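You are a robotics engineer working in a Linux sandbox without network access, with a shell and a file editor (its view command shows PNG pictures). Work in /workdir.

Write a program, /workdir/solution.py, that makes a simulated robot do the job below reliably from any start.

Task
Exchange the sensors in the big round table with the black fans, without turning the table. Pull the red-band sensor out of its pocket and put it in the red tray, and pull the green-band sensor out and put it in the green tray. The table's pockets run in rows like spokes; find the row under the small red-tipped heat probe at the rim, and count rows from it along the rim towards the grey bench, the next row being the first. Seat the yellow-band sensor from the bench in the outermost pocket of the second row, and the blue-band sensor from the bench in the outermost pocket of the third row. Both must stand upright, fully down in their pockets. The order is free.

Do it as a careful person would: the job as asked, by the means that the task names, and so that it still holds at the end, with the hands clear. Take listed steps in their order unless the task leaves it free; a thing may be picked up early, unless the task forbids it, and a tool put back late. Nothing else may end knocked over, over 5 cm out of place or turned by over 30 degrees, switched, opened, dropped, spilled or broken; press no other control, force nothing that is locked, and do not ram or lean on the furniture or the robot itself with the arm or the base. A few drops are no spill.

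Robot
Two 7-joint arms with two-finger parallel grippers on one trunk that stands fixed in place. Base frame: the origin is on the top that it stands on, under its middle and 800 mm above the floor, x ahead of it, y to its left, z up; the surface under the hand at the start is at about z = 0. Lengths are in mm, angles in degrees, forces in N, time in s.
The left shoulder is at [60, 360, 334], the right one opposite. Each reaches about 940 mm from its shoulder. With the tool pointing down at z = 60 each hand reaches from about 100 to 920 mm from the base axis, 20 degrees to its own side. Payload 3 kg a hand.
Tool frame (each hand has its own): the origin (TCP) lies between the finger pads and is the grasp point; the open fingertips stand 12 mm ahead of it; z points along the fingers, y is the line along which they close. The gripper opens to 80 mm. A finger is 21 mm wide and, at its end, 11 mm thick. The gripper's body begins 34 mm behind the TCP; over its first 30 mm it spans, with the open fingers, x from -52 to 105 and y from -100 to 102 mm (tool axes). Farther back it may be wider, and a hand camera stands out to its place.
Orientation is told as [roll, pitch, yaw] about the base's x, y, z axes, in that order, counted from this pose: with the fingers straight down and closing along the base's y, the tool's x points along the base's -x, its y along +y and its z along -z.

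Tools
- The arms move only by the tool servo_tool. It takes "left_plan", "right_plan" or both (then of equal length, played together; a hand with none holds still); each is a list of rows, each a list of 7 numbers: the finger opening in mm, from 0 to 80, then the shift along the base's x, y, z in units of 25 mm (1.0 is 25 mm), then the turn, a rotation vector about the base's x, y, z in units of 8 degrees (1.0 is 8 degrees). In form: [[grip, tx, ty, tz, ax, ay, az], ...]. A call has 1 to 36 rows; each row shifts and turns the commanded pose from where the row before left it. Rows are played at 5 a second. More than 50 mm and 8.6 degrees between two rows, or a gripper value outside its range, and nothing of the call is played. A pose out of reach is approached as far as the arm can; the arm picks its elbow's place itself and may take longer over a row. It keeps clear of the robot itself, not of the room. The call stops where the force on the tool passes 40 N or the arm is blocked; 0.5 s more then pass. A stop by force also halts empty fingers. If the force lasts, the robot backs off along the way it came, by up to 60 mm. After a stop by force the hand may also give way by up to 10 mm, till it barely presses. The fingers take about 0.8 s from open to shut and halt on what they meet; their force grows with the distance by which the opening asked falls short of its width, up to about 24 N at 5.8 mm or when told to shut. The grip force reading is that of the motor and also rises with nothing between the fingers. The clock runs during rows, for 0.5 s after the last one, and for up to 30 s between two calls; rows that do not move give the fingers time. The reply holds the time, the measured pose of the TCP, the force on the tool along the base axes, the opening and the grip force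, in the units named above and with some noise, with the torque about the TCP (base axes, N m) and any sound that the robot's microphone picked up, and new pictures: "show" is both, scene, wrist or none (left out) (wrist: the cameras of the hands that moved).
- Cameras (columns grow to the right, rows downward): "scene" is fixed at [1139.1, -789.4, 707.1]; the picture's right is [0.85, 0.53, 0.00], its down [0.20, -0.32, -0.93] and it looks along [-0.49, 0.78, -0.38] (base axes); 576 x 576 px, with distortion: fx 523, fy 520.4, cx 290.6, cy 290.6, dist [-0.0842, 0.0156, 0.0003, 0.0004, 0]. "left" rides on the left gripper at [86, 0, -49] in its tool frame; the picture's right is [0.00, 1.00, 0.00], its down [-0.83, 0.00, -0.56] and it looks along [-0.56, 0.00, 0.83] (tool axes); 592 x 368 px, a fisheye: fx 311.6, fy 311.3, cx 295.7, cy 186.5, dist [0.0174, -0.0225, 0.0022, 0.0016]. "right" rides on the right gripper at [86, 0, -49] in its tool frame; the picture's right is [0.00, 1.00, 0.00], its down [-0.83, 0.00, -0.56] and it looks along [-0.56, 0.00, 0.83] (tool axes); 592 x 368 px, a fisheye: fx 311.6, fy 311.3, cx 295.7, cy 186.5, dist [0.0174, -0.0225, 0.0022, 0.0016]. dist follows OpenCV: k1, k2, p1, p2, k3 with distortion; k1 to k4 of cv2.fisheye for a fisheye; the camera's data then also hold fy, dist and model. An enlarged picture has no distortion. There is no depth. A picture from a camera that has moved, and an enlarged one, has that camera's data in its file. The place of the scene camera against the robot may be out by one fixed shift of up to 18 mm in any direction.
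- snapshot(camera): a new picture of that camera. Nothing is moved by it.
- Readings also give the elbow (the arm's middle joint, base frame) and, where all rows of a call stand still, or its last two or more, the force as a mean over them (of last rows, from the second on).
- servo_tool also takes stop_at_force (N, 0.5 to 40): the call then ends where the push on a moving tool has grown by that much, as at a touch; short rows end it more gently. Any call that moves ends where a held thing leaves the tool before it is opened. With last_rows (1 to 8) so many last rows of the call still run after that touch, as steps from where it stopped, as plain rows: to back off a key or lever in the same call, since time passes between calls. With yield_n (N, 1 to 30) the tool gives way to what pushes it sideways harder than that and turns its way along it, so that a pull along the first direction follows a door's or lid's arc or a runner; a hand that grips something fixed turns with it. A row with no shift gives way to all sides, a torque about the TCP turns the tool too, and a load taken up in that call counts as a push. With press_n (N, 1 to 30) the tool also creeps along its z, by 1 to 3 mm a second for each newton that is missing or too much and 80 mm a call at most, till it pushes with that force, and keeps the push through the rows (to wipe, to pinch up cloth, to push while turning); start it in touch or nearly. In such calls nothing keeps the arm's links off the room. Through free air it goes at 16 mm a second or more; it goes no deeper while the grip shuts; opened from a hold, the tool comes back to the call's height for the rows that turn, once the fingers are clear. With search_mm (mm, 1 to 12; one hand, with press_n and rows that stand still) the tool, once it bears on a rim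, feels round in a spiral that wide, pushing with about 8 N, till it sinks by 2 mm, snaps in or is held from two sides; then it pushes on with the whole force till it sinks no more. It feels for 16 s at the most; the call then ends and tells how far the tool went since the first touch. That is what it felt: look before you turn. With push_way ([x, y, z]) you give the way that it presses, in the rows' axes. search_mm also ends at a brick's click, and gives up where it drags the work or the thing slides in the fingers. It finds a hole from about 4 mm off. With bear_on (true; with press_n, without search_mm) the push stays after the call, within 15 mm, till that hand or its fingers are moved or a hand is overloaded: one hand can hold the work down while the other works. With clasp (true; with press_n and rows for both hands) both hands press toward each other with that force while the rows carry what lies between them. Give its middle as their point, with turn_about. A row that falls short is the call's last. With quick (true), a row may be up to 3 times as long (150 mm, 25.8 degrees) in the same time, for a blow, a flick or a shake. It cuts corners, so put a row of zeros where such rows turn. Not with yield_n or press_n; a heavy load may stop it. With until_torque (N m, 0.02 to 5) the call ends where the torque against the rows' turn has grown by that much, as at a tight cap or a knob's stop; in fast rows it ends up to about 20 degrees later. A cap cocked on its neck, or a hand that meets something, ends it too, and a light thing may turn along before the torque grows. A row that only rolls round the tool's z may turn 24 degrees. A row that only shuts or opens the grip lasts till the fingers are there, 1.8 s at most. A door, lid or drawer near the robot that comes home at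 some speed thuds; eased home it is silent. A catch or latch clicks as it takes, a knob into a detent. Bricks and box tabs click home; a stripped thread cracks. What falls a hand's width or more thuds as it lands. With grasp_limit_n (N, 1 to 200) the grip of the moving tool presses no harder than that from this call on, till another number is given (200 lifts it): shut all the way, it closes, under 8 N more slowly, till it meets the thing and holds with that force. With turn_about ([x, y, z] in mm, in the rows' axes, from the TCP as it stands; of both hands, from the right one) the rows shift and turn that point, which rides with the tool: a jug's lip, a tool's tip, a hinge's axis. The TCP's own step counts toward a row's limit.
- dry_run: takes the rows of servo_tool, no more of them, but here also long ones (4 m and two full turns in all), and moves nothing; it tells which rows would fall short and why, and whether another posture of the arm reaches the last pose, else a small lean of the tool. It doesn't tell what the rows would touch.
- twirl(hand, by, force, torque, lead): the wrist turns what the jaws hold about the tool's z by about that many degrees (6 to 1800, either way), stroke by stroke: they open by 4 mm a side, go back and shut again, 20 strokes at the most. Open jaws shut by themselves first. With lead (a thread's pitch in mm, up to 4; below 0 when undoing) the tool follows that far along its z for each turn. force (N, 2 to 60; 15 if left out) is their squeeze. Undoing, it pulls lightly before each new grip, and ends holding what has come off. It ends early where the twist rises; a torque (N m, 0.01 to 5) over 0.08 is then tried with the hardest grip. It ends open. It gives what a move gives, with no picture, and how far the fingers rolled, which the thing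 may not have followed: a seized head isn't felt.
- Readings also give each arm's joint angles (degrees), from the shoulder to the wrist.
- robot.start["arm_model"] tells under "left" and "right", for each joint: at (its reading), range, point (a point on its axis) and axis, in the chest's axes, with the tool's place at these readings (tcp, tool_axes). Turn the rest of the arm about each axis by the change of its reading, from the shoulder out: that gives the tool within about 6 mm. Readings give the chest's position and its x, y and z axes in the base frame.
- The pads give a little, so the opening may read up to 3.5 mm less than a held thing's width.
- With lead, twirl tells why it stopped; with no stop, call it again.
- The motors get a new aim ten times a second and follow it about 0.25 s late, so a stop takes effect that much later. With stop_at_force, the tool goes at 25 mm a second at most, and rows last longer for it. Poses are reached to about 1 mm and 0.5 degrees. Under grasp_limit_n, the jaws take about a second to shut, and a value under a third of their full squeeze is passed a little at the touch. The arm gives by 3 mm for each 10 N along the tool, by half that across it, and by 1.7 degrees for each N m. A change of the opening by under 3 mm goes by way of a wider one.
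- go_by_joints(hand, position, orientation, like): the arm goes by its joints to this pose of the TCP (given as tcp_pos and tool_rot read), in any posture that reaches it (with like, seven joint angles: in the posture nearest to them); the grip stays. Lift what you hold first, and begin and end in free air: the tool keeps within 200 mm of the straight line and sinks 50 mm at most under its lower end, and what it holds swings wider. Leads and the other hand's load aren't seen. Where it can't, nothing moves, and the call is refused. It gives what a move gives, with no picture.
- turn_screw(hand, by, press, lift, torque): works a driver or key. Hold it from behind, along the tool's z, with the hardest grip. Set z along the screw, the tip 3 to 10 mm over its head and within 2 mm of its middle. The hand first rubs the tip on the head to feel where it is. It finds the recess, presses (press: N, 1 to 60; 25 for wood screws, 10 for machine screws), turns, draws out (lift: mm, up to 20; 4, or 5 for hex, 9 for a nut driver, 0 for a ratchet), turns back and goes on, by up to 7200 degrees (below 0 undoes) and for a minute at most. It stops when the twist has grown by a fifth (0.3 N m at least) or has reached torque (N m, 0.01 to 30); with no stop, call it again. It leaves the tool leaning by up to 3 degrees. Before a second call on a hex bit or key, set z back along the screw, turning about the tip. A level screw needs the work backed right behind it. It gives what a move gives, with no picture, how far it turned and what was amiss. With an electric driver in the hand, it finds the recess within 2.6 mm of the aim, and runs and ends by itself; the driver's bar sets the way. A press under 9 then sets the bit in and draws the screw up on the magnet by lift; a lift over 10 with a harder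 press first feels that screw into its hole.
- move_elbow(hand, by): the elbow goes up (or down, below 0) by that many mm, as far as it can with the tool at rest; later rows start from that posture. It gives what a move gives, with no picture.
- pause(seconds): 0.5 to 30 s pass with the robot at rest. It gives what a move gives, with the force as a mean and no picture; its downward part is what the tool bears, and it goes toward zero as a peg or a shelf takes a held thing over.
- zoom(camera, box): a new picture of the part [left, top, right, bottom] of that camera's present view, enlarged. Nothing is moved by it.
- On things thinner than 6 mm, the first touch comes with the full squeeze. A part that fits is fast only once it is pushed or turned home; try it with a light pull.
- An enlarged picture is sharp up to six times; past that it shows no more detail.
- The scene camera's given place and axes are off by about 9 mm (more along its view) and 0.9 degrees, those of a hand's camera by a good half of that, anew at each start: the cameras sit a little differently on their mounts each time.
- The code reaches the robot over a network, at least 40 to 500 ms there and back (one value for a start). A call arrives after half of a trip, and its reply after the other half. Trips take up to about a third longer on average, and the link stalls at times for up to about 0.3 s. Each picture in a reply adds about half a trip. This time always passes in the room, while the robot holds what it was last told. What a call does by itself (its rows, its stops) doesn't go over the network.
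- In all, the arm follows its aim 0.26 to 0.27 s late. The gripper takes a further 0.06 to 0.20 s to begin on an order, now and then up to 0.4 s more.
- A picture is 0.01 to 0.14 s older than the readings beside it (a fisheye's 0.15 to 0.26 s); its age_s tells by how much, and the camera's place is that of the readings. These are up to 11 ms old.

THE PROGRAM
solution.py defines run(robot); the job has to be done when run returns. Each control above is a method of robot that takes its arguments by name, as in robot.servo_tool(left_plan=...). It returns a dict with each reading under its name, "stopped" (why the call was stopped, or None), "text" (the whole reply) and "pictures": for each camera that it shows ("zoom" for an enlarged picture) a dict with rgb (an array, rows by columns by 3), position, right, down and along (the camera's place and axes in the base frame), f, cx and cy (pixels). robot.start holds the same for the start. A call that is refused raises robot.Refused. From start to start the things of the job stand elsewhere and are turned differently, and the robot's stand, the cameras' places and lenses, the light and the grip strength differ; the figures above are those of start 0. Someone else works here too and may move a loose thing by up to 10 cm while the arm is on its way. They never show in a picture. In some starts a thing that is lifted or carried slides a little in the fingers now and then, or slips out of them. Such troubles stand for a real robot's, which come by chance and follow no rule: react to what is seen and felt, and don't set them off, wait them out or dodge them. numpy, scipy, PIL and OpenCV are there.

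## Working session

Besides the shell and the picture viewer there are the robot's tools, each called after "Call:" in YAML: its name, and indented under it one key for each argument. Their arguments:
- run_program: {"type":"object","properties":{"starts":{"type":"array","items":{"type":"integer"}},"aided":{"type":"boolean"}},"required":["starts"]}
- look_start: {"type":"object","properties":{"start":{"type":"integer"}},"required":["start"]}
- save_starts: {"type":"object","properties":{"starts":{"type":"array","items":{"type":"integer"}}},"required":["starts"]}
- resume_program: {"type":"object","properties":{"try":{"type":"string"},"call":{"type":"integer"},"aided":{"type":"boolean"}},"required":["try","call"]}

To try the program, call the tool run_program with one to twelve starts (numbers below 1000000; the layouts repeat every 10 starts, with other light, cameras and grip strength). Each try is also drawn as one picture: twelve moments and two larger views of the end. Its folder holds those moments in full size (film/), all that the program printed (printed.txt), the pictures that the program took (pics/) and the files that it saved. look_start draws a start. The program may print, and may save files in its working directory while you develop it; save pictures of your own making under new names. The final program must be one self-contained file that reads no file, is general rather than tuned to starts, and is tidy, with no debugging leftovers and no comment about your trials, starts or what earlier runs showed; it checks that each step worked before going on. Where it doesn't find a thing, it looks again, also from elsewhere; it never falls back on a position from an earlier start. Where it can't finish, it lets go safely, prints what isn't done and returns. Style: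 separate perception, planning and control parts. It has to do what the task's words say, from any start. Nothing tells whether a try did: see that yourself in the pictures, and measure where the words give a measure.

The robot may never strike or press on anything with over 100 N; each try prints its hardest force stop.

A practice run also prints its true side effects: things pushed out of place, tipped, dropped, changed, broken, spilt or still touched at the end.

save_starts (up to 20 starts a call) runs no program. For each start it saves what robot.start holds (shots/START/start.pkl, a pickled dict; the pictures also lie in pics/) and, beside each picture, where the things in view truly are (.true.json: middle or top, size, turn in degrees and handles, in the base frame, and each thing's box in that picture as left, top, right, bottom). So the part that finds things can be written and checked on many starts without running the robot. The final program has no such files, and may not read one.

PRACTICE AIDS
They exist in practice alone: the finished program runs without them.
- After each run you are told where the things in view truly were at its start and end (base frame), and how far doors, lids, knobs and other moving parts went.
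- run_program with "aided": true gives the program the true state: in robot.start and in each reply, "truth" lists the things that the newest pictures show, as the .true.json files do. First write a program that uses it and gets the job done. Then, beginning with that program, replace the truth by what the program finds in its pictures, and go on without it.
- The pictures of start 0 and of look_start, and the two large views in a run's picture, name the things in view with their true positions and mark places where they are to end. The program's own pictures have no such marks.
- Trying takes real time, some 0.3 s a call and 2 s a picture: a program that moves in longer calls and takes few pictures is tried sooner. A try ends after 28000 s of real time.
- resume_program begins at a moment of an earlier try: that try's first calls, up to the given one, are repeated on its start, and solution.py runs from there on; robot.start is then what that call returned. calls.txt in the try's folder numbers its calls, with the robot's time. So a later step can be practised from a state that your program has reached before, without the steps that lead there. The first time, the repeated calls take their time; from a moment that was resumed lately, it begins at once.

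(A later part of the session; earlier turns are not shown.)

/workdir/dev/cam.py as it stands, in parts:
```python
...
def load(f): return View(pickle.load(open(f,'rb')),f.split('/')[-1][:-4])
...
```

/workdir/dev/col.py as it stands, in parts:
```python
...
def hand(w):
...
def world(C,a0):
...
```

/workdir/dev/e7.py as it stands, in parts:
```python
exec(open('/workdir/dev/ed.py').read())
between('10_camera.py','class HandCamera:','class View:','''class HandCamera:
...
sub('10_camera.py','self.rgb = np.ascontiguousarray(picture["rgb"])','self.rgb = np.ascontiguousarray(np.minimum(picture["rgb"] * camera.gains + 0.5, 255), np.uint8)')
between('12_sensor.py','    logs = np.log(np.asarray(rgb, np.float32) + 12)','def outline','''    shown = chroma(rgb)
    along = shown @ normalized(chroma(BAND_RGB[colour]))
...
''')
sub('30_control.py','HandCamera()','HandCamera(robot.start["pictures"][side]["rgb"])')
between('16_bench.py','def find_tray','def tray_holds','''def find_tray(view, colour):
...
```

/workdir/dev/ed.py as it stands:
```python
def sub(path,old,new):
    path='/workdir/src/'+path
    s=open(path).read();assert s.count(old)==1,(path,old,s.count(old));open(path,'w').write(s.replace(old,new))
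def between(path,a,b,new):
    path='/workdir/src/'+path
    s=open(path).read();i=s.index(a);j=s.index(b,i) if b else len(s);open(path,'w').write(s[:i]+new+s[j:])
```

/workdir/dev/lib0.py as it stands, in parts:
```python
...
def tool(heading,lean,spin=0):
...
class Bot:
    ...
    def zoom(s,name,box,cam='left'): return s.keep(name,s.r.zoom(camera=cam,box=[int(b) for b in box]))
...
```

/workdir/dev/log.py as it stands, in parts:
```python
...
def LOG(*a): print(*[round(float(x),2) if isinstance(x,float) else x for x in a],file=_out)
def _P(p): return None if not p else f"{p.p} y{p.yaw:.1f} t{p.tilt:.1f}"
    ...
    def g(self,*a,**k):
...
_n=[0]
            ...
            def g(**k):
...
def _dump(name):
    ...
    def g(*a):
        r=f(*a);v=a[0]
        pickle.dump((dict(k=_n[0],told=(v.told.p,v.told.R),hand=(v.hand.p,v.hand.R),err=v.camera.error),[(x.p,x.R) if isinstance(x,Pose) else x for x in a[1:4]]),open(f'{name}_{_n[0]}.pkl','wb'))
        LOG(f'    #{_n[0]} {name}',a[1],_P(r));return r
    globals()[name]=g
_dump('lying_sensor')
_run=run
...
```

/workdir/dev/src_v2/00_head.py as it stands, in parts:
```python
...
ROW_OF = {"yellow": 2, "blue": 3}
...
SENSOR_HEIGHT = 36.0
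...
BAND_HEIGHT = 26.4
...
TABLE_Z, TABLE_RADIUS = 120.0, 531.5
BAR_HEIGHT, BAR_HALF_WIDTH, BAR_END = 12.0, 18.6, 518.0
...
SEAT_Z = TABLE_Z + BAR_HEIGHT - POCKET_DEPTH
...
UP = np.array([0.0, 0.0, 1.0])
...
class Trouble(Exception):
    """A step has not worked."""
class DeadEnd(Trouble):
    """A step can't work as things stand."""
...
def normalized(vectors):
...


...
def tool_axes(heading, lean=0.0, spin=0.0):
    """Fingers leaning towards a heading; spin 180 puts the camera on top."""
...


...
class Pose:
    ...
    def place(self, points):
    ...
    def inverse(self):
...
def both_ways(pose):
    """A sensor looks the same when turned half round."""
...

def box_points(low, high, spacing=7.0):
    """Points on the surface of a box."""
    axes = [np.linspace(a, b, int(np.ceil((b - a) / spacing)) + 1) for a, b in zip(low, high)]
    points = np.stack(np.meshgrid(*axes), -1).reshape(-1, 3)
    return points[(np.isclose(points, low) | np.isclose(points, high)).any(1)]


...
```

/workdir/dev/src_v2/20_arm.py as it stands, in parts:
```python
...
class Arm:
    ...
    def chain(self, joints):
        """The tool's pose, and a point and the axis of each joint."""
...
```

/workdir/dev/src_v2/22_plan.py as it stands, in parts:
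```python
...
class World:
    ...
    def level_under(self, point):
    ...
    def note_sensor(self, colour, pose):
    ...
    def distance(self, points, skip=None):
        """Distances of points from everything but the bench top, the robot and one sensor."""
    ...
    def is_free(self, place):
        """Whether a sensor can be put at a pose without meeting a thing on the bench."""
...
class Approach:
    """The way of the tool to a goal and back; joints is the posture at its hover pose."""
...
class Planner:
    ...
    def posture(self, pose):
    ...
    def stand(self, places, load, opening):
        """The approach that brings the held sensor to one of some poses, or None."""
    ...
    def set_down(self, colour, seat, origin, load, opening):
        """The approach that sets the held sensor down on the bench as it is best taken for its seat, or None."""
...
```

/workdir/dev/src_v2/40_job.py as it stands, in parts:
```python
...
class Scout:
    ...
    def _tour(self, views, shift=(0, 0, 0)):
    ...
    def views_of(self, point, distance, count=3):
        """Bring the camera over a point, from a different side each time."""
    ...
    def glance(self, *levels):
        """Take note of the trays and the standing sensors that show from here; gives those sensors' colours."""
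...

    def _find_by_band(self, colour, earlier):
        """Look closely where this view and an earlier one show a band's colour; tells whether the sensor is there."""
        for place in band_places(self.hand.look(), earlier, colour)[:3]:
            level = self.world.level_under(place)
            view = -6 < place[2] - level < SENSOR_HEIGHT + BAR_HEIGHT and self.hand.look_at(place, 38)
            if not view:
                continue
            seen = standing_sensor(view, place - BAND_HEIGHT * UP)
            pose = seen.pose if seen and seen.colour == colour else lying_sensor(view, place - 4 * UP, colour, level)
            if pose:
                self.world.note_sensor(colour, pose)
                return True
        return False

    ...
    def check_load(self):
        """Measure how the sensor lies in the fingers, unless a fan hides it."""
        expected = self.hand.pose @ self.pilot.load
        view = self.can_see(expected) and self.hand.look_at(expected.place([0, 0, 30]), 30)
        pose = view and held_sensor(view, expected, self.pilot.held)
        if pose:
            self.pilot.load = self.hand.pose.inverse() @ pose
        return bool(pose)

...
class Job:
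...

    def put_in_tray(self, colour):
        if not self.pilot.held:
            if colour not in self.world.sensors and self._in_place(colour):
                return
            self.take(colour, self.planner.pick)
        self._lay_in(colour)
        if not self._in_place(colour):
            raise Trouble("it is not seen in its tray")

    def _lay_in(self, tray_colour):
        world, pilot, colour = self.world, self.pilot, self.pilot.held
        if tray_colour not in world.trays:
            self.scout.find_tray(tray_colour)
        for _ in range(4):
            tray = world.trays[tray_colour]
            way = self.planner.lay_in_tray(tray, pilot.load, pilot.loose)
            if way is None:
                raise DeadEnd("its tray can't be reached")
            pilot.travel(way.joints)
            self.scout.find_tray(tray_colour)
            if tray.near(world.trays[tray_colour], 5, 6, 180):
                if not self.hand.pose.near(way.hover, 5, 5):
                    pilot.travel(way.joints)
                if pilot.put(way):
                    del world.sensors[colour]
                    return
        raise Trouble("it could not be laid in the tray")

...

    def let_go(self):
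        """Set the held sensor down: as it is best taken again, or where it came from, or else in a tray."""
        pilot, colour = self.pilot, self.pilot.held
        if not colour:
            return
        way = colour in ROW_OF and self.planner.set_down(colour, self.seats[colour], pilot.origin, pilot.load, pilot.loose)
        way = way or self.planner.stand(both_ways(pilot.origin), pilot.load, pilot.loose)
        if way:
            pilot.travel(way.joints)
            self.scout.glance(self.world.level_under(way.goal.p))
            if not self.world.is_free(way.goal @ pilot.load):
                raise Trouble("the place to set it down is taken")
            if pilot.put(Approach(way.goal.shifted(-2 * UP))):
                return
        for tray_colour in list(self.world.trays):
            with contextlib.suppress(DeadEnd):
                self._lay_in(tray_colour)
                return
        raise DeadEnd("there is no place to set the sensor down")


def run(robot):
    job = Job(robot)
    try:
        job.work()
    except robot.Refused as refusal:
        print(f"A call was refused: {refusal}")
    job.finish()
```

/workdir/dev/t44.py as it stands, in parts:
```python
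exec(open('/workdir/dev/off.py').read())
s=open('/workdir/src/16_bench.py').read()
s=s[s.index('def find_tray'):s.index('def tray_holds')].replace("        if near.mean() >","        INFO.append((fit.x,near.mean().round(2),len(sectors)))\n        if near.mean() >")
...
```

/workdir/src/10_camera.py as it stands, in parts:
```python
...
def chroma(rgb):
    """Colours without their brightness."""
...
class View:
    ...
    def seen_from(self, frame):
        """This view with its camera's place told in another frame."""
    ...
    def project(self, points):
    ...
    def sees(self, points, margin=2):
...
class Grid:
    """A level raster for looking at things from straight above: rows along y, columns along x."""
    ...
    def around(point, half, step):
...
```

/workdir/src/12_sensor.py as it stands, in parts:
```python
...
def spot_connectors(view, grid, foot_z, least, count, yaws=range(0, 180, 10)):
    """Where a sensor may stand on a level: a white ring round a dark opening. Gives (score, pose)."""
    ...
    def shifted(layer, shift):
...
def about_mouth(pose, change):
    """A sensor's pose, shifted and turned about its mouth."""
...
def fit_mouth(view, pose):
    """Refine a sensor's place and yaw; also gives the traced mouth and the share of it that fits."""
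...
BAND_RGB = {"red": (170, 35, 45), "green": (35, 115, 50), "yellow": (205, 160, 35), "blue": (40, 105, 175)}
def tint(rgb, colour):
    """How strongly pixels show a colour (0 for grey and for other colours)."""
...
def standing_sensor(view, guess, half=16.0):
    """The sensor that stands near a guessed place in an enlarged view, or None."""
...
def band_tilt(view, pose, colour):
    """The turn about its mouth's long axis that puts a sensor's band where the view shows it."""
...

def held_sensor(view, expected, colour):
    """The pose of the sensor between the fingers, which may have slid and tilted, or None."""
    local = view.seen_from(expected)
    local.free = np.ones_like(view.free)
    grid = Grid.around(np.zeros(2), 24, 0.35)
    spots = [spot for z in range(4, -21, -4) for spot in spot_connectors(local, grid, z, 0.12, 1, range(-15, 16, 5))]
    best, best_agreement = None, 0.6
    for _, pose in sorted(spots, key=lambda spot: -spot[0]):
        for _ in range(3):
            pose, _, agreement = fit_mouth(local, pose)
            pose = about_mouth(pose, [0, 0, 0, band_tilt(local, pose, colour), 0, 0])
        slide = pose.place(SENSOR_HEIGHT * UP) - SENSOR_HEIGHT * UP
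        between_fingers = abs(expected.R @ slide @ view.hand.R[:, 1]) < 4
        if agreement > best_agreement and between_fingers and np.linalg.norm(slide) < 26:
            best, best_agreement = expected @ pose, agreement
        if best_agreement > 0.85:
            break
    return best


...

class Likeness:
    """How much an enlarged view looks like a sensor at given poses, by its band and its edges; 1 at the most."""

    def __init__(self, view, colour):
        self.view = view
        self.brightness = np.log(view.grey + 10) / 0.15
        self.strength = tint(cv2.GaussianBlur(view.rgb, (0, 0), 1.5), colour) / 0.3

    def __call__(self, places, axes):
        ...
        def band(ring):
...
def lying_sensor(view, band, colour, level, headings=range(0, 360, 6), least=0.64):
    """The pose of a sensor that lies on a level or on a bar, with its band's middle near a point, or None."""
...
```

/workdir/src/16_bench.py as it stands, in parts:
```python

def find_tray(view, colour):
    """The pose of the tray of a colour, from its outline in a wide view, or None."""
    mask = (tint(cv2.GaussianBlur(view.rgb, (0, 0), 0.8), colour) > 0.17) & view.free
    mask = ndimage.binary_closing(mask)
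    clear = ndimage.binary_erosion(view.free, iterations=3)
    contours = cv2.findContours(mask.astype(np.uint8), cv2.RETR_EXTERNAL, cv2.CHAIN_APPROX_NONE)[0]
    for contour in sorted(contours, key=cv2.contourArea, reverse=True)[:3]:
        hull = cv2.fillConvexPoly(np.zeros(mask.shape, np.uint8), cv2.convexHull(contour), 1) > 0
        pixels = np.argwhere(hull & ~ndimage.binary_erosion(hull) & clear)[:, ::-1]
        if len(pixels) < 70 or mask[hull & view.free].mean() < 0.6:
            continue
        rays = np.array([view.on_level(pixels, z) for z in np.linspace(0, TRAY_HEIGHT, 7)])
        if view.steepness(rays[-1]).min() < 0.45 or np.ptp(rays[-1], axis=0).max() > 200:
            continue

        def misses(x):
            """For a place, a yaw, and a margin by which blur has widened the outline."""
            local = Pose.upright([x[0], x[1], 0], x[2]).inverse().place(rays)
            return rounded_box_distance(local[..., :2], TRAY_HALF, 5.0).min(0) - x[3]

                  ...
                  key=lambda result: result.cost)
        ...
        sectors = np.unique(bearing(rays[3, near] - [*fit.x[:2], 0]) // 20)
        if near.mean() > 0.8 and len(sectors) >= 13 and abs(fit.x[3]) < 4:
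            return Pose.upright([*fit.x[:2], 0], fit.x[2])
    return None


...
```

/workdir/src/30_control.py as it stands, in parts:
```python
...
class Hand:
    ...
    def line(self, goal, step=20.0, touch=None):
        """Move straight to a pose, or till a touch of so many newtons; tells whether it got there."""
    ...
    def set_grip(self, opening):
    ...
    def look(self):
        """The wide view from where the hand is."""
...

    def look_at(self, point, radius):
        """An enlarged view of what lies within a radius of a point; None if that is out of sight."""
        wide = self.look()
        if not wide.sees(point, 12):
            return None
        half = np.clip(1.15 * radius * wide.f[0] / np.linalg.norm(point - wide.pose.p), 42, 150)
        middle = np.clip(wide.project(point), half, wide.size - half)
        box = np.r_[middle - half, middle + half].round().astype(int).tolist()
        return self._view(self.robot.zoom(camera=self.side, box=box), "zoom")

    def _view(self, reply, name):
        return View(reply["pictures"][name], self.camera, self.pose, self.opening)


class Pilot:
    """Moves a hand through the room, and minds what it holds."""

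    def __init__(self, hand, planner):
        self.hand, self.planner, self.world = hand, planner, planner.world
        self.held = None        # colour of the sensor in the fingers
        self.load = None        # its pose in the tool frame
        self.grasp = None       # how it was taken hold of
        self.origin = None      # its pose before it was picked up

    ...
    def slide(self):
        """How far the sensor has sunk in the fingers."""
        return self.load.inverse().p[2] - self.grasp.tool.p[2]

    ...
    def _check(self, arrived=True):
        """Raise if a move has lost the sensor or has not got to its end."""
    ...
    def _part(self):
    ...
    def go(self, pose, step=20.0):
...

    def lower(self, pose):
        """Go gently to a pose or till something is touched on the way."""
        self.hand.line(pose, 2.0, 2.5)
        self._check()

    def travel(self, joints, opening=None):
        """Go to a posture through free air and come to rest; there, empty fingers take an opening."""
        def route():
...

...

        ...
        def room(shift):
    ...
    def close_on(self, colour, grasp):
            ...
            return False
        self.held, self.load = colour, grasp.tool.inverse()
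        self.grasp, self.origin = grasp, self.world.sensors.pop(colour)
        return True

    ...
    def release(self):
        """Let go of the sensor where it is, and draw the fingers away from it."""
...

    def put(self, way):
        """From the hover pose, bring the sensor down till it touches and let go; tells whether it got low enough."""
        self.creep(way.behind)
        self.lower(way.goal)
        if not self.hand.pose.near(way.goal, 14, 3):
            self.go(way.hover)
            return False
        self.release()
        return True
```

```bash
cd /workdir; cat > dev/e8.py <<'E'
exec(open('/workdir/dev/ed.py').read())
between('16_bench.py','def find_tray','        rays = np.array','''def patch_outlines(view, colour):
    """Pixels round the largest solid patches of a colour, first those of its full strength."""
    strength = tint(cv2.GaussianBlur(view.rgb, (0, 0), 0.8), colour) * view.free
    clear = ndimage.binary_erosion(view.free, iterations=3)
    for share in (0.35, 0.2):
        mask = ndimage.binary_closing(strength > share * np.linalg.norm(chroma(BAND_RGB[colour])))
        contours = cv2.findContours(mask.astype(np.uint8), cv2.RETR_EXTERNAL, cv2.CHAIN_APPROX_NONE)[0]
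        for contour in sorted(contours, key=cv2.contourArea, reverse=True)[:3]:
            hull = cv2.fillConvexPoly(np.zeros(mask.shape, np.uint8), cv2.convexHull(contour), 1) > 0
            pixels = np.argwhere(hull & ~ndimage.binary_erosion(hull) & clear)[:, ::-1]
            if len(pixels) > 70 and mask[hull & view.free].mean() > 0.6:
                yield pixels


def find_tray(view, colour):
    """The pose of the tray of a colour, from its outline in a wide view, or None."""
    for pixels in patch_outlines(view, colour):
''')
E
python dev/e8.py; OMP_NUM_THREADS=1 python dev/t44.py 016_start61 | cut -c1-160; python -c "
exec(open('/workdir/dev/off.py').read())
print({c:np.linalg.norm(chroma(x)) for c,x in BAND_RGB.items()})"
```

```text
{'name': 'red sorting tray', 'centre': [389.0, 123.0, 15.0], 'size': [110.0, 80.0, 30.0], 'yaw': 100.0, 'tilt': 0, 'foot_top_z': [0.0, 30.0], 'box': [222, 359, 
1002left green vis 1.0 st 0.74 [ -6.17 -14.95] [(array([338.83,  20.05,  89.65,   0.1 ]), np.float64(0.98), 18)]
1022left red vis 1.0 st 0.8 [-12.01   8.  ] [(array([554.99, 120.  , 132.77,  -2.68]), np.float64(0.98), 18)]
1022left green vis 0.76 st 0.8 None [(array([310.09,  40.38, 179.85,  12.71]), np.float64(1.0), 9)]
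1028left red vis 1.0 st 0.76 [-10.4  -12.76] [(array([478.6 , 146.24, 134.84,  -1.13]), np.float64(1.0), 18)]
1028right red vis 0.65 st 0.95 None [(array([481.73, 159.94, 135.1 ,  -0.77]), np.float64(1.0), 11)]
1031left red vis 0.8 st 0.76 None [(array([379.91, 122.61, 100.16,  -2.11]), np.float64(1.0), 12)]
1036right red vis 0.94 st 0.62 [ -0.3  -17.65] [(array([478.7 ,  -0.65,  51.19,  -2.87]), np.float64(0.94), 18)]
1037left red vis 1.0 st 0.75 [  3.82 -18.  ] [(array([550.82, 115.  ,  32.04,   0.15]), np.float64(0.94), 18)]
92 [0.97 0.97 6.84]
016_start61023_left green vis 0.69 st 0.72 None [(array([153.32,   9.45,  85.06,  -4.47]), np.float64(0.87), 11)]
016_start61111_left red vis 0.66 st 0.84 None [(array([388.23, 122.34, 100.14,  -2.04]), np.float64(1.0), 12)]
016_start61139_left red vis 0.64 st 0.78 None [(array([390.43, 123.55,  99.89,  -2.31]), np.float64(1.0), 12)]
016_start61191_left red vis 0.89 st 0.72 None [(array([415.31, 169.41, 112.89, -36.38]), np.float64(0.92), 18)]
016_start61198_left red vis 1.0 st 0.8 None [(array([399.27, 151.9 , -28.47, -12.94]), np.float64(0.44), 10)]
016_start61204_left red vis 0.91 st 0.79 [3.99 4.47] [(array([392.99, 127.47,  96.41,  -3.12]), np.float64(0.82), 15)]
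016_start61214_left red vis 0.83 st 0.66 None []
016_start61217_left green vis 0.68 st 0.72 None [(array([152.87,   8.8 ,  85.48,  -4.24]), np.float64(0.88), 11)]
016_start61221_left green vis 1.0 st 0.8 None [(array([624.88, -75.07,  83.26, -32.17]), np.float64(0.76), 16)]
016_start61230_left red vis 0.96 st 0.85 None [(array([510.5 , -55.34, 115.43, -31.43]), np.float64(0.72), 13)]
60 [0.85 0.95 1.33]
{'red': np.float32(1.0356903), 'green': np.float32(0.7254886), 'yellow': np.float32(1.165798), 'blue': np.float32(0.91570777)}
```

```bash
cd /workdir; python - <<'E'
exec(open('/workdir/dev/ed.py').read())
sub('16_bench.py','abs(fit.x[3]) < 4','-5 < fit.x[3] < 4')
import glob,json,cv2,collections
print(collections.Counter((cv2.imread(f).shape,round(json.load(open(f[:-4]+'.json'))['f'],-2)) for f in glob.glob('/workdir/runs/016_start61/pics/*zoom.png')))
E
cat dev/drop.py; sed -n 1,12p runs/016_start61/calls.txt | cut -c1-200; grep -c . runs/016_start61/calls.txt; grep -h "slipped" runs/*/printed.txt | sort | uniq -c; grep -B1 -h "_check the sensor slipped" runs/0{09,10,11,12,13,14}*/log.txt | grep release
```

```text
Counter({((592, 592, 3), 1000.0): 8, ((592, 592, 3), 900.0): 7, ((592, 592, 3), 1700.0): 6, ((592, 592, 3), 2100.0): 5, ((592, 592, 3), 1400.0): 4, ((592, 592, 3), 600.0): 3, ((592, 592, 3), 1800.0): 3, ((592, 592, 3), 2000.0): 3, ((592, 592, 3), 1500.0): 3, ((592, 592, 3), 1300.0): 2, ((592, 592, 3), 1600.0): 2, ((592, 592, 3), 700.0): 2, ((592, 592, 3), 500.0): 1, ((592, 592, 3), 1900.0): 1, ((592, 592, 3), 2200.0): 1, ((592, 592, 3), 1200.0): 1})

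# ---- practice only: make the sensors fall over on the bench, then let the job find them
_prep=Job.prepare
def _prepare(self):
    _prep(self);p=self.pilot
    for i,c in enumerate(ROW_OF):
      try:
        if i==0:
            self.take(c,lambda _:self._plan_to_seat(c) or self.planner.pick(c))
            t=self.hand.pose;h=bearing(t.R[:,2]);o=p.origin.p
            g=Pose(np.array([o[0],o[1],60.]),tool_axes(h,-10,180));p.go(g.shifted(50*UP));p.go(g)
        else:
            self.take(c,self.planner.pick);o=p.origin.p
            p.go(Pose(np.array([o[0],o[1],170.]),self.hand.pose.R))
        p._part();self.hand.set_grip(50);p.go(self.hand.pose.shifted(60*UP))
      except Trouble as e: print('drop',e)
Job.prepare=_prepare
1 3.8 s servo_tool
2 5.9 s go_by_joints
3 7.3 s servo_tool
4 7.4 s snapshot
5 10.5 s zoom
6 11.1 s zoom
7 13.2 s go_by_joints
8 14.6 s servo_tool
9 14.7 s snapshot
10 17.9 s zoom
11 18.6 s zoom
12 18.9 s zoom
325
      2     raise Trouble(f"the {colour} sensor slipped out of the fingers")
      1 <run_path>.Trouble: the blue sensor slipped out of the fingers
      1 <run_path>.Trouble: the yellow sensor slipped out of the fingers
      1 drop the sensor slipped out of the fingers
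      1 green-band sensor: the sensor slipped out of the fingers
      1 letting go: the sensor slipped out of the fingers
      1 red-band sensor: the sensor slipped out of the fingers
      1 yellow-band sensor: the sensor slipped out of the fingers
#101 t213 release [605.1 230.   75.2] y17.6 t0.1
#172 t361 release [593.3 366.   76.6] y-31.0 t90.1
#101 t206 release [496.8 221.3  90.5] y-22.2 t51.3
#378 t700 release [677.6 526.5 115.3] y27.3 t0.6
#168 t358 release [495.6 288.1 311.3] y-150.0 t29.8
```

```bash
cd /workdir; grep -l "677.6 526.5" runs/*/log.txt; f=$(grep -l "677.6 526.5" runs/*/log.txt); grep -n -B14 -A14 "677.6 526.5" $f | cut -c1-170
```

```text
runs/013_start53/log.txt
124-  #359 load False [-20.8  -1.2  28.4] [ 0.2  2.4 -0.3] w20.2 at [854.  489.9 145.6] y-62.1 t0.3
125-  #360 t667 STOP stopped in row 3 (left hand): the force on the tool changed by as much as w at [853.1 488.4 175.4] short [ 0.4 -0.1 -4.2] F [ 0.   0.  -0.3] w20.2
126- ! 361 _check the arm was stopped: stopped in row 3 (left hand): the force on the tool changed by as much as was asked; the commanded pose now lies on the row's line,
127- ! 361 seat the arm was stopped: stopped in row 3 (left hand): the force on the tool changed by as much as was asked; the commanded pose now lies on the row's line, a
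128-  #362 back_off to [820.1 471.7 223.7]
129-  #364 load False [-20.8  -1.2  28.4] [ 0.2  2.4 -0.3] w20.2 at [820.3 473.3 188.5] y-62.1 t0.3
130-  #368 pocket [853.7 489.9 125. ] y-62.1 t0.0
131-  #369 load False [-20.8  -1.2  28.4] [ 0.2  2.4 -0.3] w20.2 at [827.3 476.6 188.7] y-62.1 t0.3
132-  #372 load False [-20.8  -1.2  28.4] [ 0.2  2.4 -0.3] w20.2 at [854.2 489.9 145.7] y-62.1 t0.3
133-  #373 t684 STOP stopped in row 3 (left hand): the force on the tool changed by as much as w at [854.  488.2 177.1] short [-0.5  0.2 -5.9] F [-0.8  0.1 -0.1] w20.2
134- ! 374 _check the arm was stopped: stopped in row 3 (left hand): the force on the tool changed by as much as was asked; the commanded pose now lies on the row's line,
135- ! 374 seat the arm was stopped: stopped in row 3 (left hand): the force on the tool changed by as much as was asked; the commanded pose now lies on the row's line, a
136-  #375 back_off to [821.4 471.8 225.2]
137-  #377 t698 STOP stopped (left hand): the held thing left the tool; the commanded pose is no at [677.6 527.7 150.5] short [-109.6  -33.9  -50.6] F [-0.4  2.7 -1.6] w0
138:#378 t700 release [677.6 526.5 115.3] y27.3 t0.6
139- ! 378 _check the sensor slipped out of the fingers
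140- ! 378 travel the sensor slipped out of the fingers
141- ! 378 let_go the sensor slipped out of the fingers
142-  #379 back_off to [687.4 508.2 207.9]
143-#379 let go
144-  #383 tray green [120.  126.3   0. ] y21.5 t0.0
145-#384 in place green True
146-    #388 lying_sensor [479.2 131.2  26. ] [453.3 126.4  20.8] y98.5 t90.0
147-  #388 confirm red True [453.3 126.4  20.8] y98.5 t90.0
148-    #393 lying_sensor [479.4 130.3  26. ] [453.5 123.1  14. ] y4.5 t90.0
149-  #393 confirm red True [453.5 123.1  14. ] y4.5 t90.0
150-    #397 lying_sensor [479.8 125.2  26. ] [453.  126.9  20.8] y95.5 t90.0
151-  #397 confirm red True [453.  126.9  20.8] y95.5 t90.0
152-    #402 lying_sensor [479.3 129.4  26. ] [453.5 123.2  14. ] y5.0 t90.0
```

```bash
cd /workdir; cat > dev/e9.py <<'E'
exec(open('/workdir/dev/ed.py').read())
between('12_sensor.py','def held_sensor','class Likeness','''def held_sensor(view, grasped, colour):
    """The pose of the sensor between the fingers, which may have sunk and tilted since it was grasped, or None."""
    local = view.seen_from(grasped)
    local.free = np.ones_like(view.free)
    grid, yaws = Grid.around(np.zeros(2), 24, 0.35), range(-15, 16, 5)
    spots = [spot for z in range(0, -21, -4) for spot in spot_connectors(local, grid, z, 0.12, 1, yaws)]
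    best, best_score = None, 0.6
    for _, pose in sorted(spots, key=lambda spot: -spot[0]):
        for _ in range(3):
            pose, _, agreement = fit_mouth(local, pose)
            pose = about_mouth(pose, [0, 0, 0, band_tilt(local, pose, colour), 0, 0])
        slide = pose.place(SENSOR_HEIGHT * UP) - SENSOR_HEIGHT * UP
        between_fingers = abs(grasped.R @ slide @ view.hand.R[:, 1]) < 4
        score = agreement - 0.12 * max(0.0, slide[2] - 2)
        if score > best_score and between_fingers and np.linalg.norm(slide) < 26:
            best, best_score = grasped @ pose, score
        if best_score > 0.85:
            break
    return best


def band_rays(view, colour):
    """Directions from the camera to the narrow patches of a band's colour in an enlarged view."""
    patches, _ = ndimage.label((tint(cv2.GaussianBlur(view.rgb, (0, 0), 1.0), colour) > 0.15) & view.free)
    depth, rays = ndimage.distance_transform_edt(patches), []
    for label, box in enumerate(ndimage.find_objects(patches), 1):
        patch = patches[box] == label
        middle = np.argwhere(patch).mean(0)[::-1] + [box[1].start, box[0].start]
        ray = view.pose.R @ view.rays(middle)
        mm_per_pixel = (view.pose.p[2] - TABLE_Z / 2) / max(-ray[2], 1e-3) / view.f[0]
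        narrow = depth[box][patch].max() * mm_per_pixel < 4 and max(patch.shape) * mm_per_pixel < 50
        if ray[2] < -0.4 and narrow and patch.sum() * mm_per_pixel ** 2 > 7:
            rays.append(ray)
    return rays


def crossings(eye, rays, other_eye, other_rays):
    """The points at which rays from two eyes meet."""
    gap, found = other_eye - eye, []
    for ray, other_ray in itertools.product(rays, other_rays):
        normal = np.cross(ray, other_ray)
        if np.linalg.norm(normal) > 0.2 and abs(gap @ normalized(normal)) < 4:
            found.append(eye + ray * (np.cross(gap, other_ray) @ normal) / (normal @ normal))
    return found


''')
between('30_control.py','    def look_at(self','    def _view(','''    def look_at(self, point, radius):
        """An enlarged view of what lies within a radius of a point; None if that is out of sight."""
        wide = self.look()
        if not wide.sees(point, 12):
            return None
        half = np.clip(1.15 * radius * wide.f[0] / np.linalg.norm(point - wide.pose.p), 42, 150)
        return self._zoom(wide.project(point), half)

    def look_around(self):
        """Enlarged views that together cover the wide one."""
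        size = self.look().size
        return [self._zoom(size * share, 0.18 * size[0]) for share in itertools.product((0, 0.5, 1), (0, 1))]

    def _zoom(self, pixel, half):
        middle = np.clip(pixel, half, self.look().size - half)
        box = np.r_[middle - half, middle + half].round().astype(int).tolist()
        return self._view(self.robot.zoom(camera=self.side, box=box), "zoom")

''')
between('30_control.py','    def lower(self','    def travel','''    def lower(self, pose):
        """Go gently to a pose or till something is touched on the way; tells whether nothing was."""
        arrived = self.hand.line(pose, 2.0, 2.5)
        self._check()
        return arrived

''')
between('30_control.py','    def put(self',None,'''    def put(self, way):
        """From the hover pose, bring the sensor down till it touches and let go; tells whether it got low enough."""
        if self.lower(way.behind):
            self.lower(way.goal)
        if not self.hand.pose.near(way.goal, SENSOR_HEIGHT, 3):
            self.go(way.hover)
            return False
        self.release()
        return True
''')
sub('30_control.py','''        self.grasp = None       # how it was taken hold of
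''','''        self.first_load = None  # the same as it was when the fingers shut
''')
sub('30_control.py','self.load.inverse().p[2] - self.grasp.tool.p[2]','self.load.inverse().p[2] - self.first_load.inverse().p[2]')
sub('30_control.py','''        self.held, self.load = colour, grasp.tool.inverse()
        self.grasp, self.origin = grasp, self.world.sensors.pop(colour)
''','''        self.held, self.origin = colour, self.world.sensors.pop(colour)
        self.load = self.first_load = grasp.tool.inverse()
''')
between('40_job.py','    def _find_by_band','    def find_tray','''    def _find_at(self, band, colour):
        """Look closely at a point that has a band's colour; tells whether the sensor is there."""
        level = self.world.level_under(band)
        view = -8 < band[2] - level < SENSOR_HEIGHT + BAR_HEIGHT and self.hand.look_at(band, 38)
        if not view:
            return False
        seen = standing_sensor(view, band - BAND_HEIGHT * UP)
        pose = seen.pose if seen and seen.colour == colour else lying_sensor(view, band - 4 * UP, colour, level)
        if pose:
            self.world.note_sensor(colour, pose)
        return bool(pose)

    def find_sensor(self, colour):
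        """Look for a sensor that is not where it was: near there first, then everywhere."""
        last, earlier = self.world.last_seen.get(colour, self.world.bench), []
        near = self.views_of(np.r_[last[:2], self.world.level_under(last)], 260, 4)
        for view in itertools.chain(near, self._tour(self.BENCH_VIEWS + self.TABLE_VIEWS)):
            if colour in self.glance(0.0, SEAT_Z):
                return
            sight = view.pose.p, [ray for part in self.hand.look_around() for ray in band_rays(part, colour)]
            bands = [band for other in earlier for band in crossings(*sight, *other)]
            if any(self._find_at(band, colour) for band in itertools.islice(apart(bands, last, 12), 8)):
                return
            earlier.append(sight)
        raise DeadEnd("the sensor was not found")

''')
sub('00_head.py','''def box_points(''','''def apart(points, origin, spacing):
    """Those of some points that keep a spacing, the nearest to an origin first."""
    kept = []
    for point in sorted(points, key=lambda point: np.linalg.norm(point - origin)):
        if all(np.linalg.norm(point - other) > spacing for other in kept):
            kept.append(point)
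    return kept


def box_points(''')
sub('40_job.py','for band in itertools.islice(apart(bands, last, 12), 8))','for band in apart(bands, last, 12)[:8])')
sub('40_job.py','''            bands = [band for other in earlier for band in crossings(*sight, *other)]
''','''            bands = [band for other in earlier for band in crossings(*sight, *other)
                     if -8 < band[2] - self.world.level_under(band) < SENSOR_HEIGHT + BAR_HEIGHT]
''')
sub('40_job.py','''        level = self.world.level_under(band)
        view = -8 < band[2] - level < SENSOR_HEIGHT + BAR_HEIGHT and self.hand.look_at(band, 38)
''','''        level, view = self.world.level_under(band), self.hand.look_at(band, 38)
''')
sub('40_job.py','held_sensor(view, expected, self.pilot.held)','held_sensor(view, self.hand.pose @ self.pilot.first_load, self.pilot.held)')
sub('40_job.py','''    def put_in_tray(self, colour):
''','''    def put_in_tray(self, colour):
        if colour not in self.world.trays:
            self.scout.find_tray(colour)
''')
sub('40_job.py','''        if tray_colour not in world.trays:
            self.scout.find_tray(tray_colour)
''','')
between('40_job.py','    def let_go(self','def run(','''    def _plan_to_let_go(self):
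        """The approach that sets the held sensor down as it is best taken again, or where it came from; or None."""
        planner, pilot, colour = self.planner, self.pilot, self.pilot.held
        for load in (pilot.load, pilot.first_load):
            way = colour in ROW_OF and planner.set_down(colour, self.seats[colour], pilot.origin, load, pilot.loose)
            if way := way or planner.stand(both_ways(pilot.origin), load, pilot.loose):
                return way
        return None

    def let_go(self):
        """Set the held sensor down in a safe place; if there is no other, in a tray."""
        pilot = self.pilot
        if not pilot.held:
            return
        if way := self._plan_to_let_go():
            pilot.travel(way.joints)
            self.scout.glance(self.world.level_under(way.goal.p))
            if not self.world.is_free(way.goal @ pilot.load):
                raise Trouble("the place to set it down is taken")
            if pilot.put(Approach(way.goal.shifted(-2 * UP))):
                return
        for tray_colour in list(self.world.trays):
            with contextlib.suppress(DeadEnd):
                self._lay_in(tray_colour)
                return
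        raise DeadEnd("there is no place to set the sensor down")


''')
E
python dev/e9.py
cat > dev/drop2.py <<'E'

# ---- practice only: each sensor falls out of the fingers once, somewhere over the bench
_dropped=set()
_travel=Pilot.travel
_rng=np.random.default_rng(int(__import__('os').getcwd().split('start')[-1]) if 'start' in __import__('os').getcwd() else None)
def _tr(self,joints,opening=None):
    c=self.held
    if c and c not in _dropped and c in DROP:
        _dropped.add(c);w=self.world
        for _ in range(200):
            xy=np.mean(w.spots,0)+_rng.uniform(-130,130,3)*[1,1,0]-[60,0,0]
            z=_rng.choice([70,100,140,200,300])
            t=self.hand.pose;g=Pose(xy+z*UP,tool_axes(_rng.uniform(-40,40),_rng.uniform(20,50),180))
            if xy[0]<np.max(w.spots,0)[0]-40 and xy[1]<np.max(w.spots,0)[1]+20 and w.distance(xy[None]+[0,0,10]).min()>35 and w.room(g,30,load=self.load)>15 and (j:=self.planner.posture(g)) is not None:
                _travel(self,j);LOG('DROP',c,g.p);self._part();self.hand.set_grip(45);self.hand.set_grip(0)
                raise Trouble('test drop')
    _travel(self,joints,opening)
Pilot.travel=_tr
DROP=('green','red','yellow','blue')
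E
python - <<'E'
s=open('/workdir/dev/log.py').read()
s=s.replace("_dump('lying_sensor')","_dump('lying_sensor');_dump('held_sensor')").replace("LOG(f'    #{_n[0]} {name}',a[1],_P(r));return r","(name!='held_sensor') and LOG(f'    #{_n[0]} {name}',a[1],_P(r));return r")
open('/workdir/dev/log.py','w').write(s)
E
grep -n "pilot.grasp\|self\.grasp\b\|band_places" src/*.py; sh dev/mk.sh dev/drop2.py
```

```text
1924 solution.py
```

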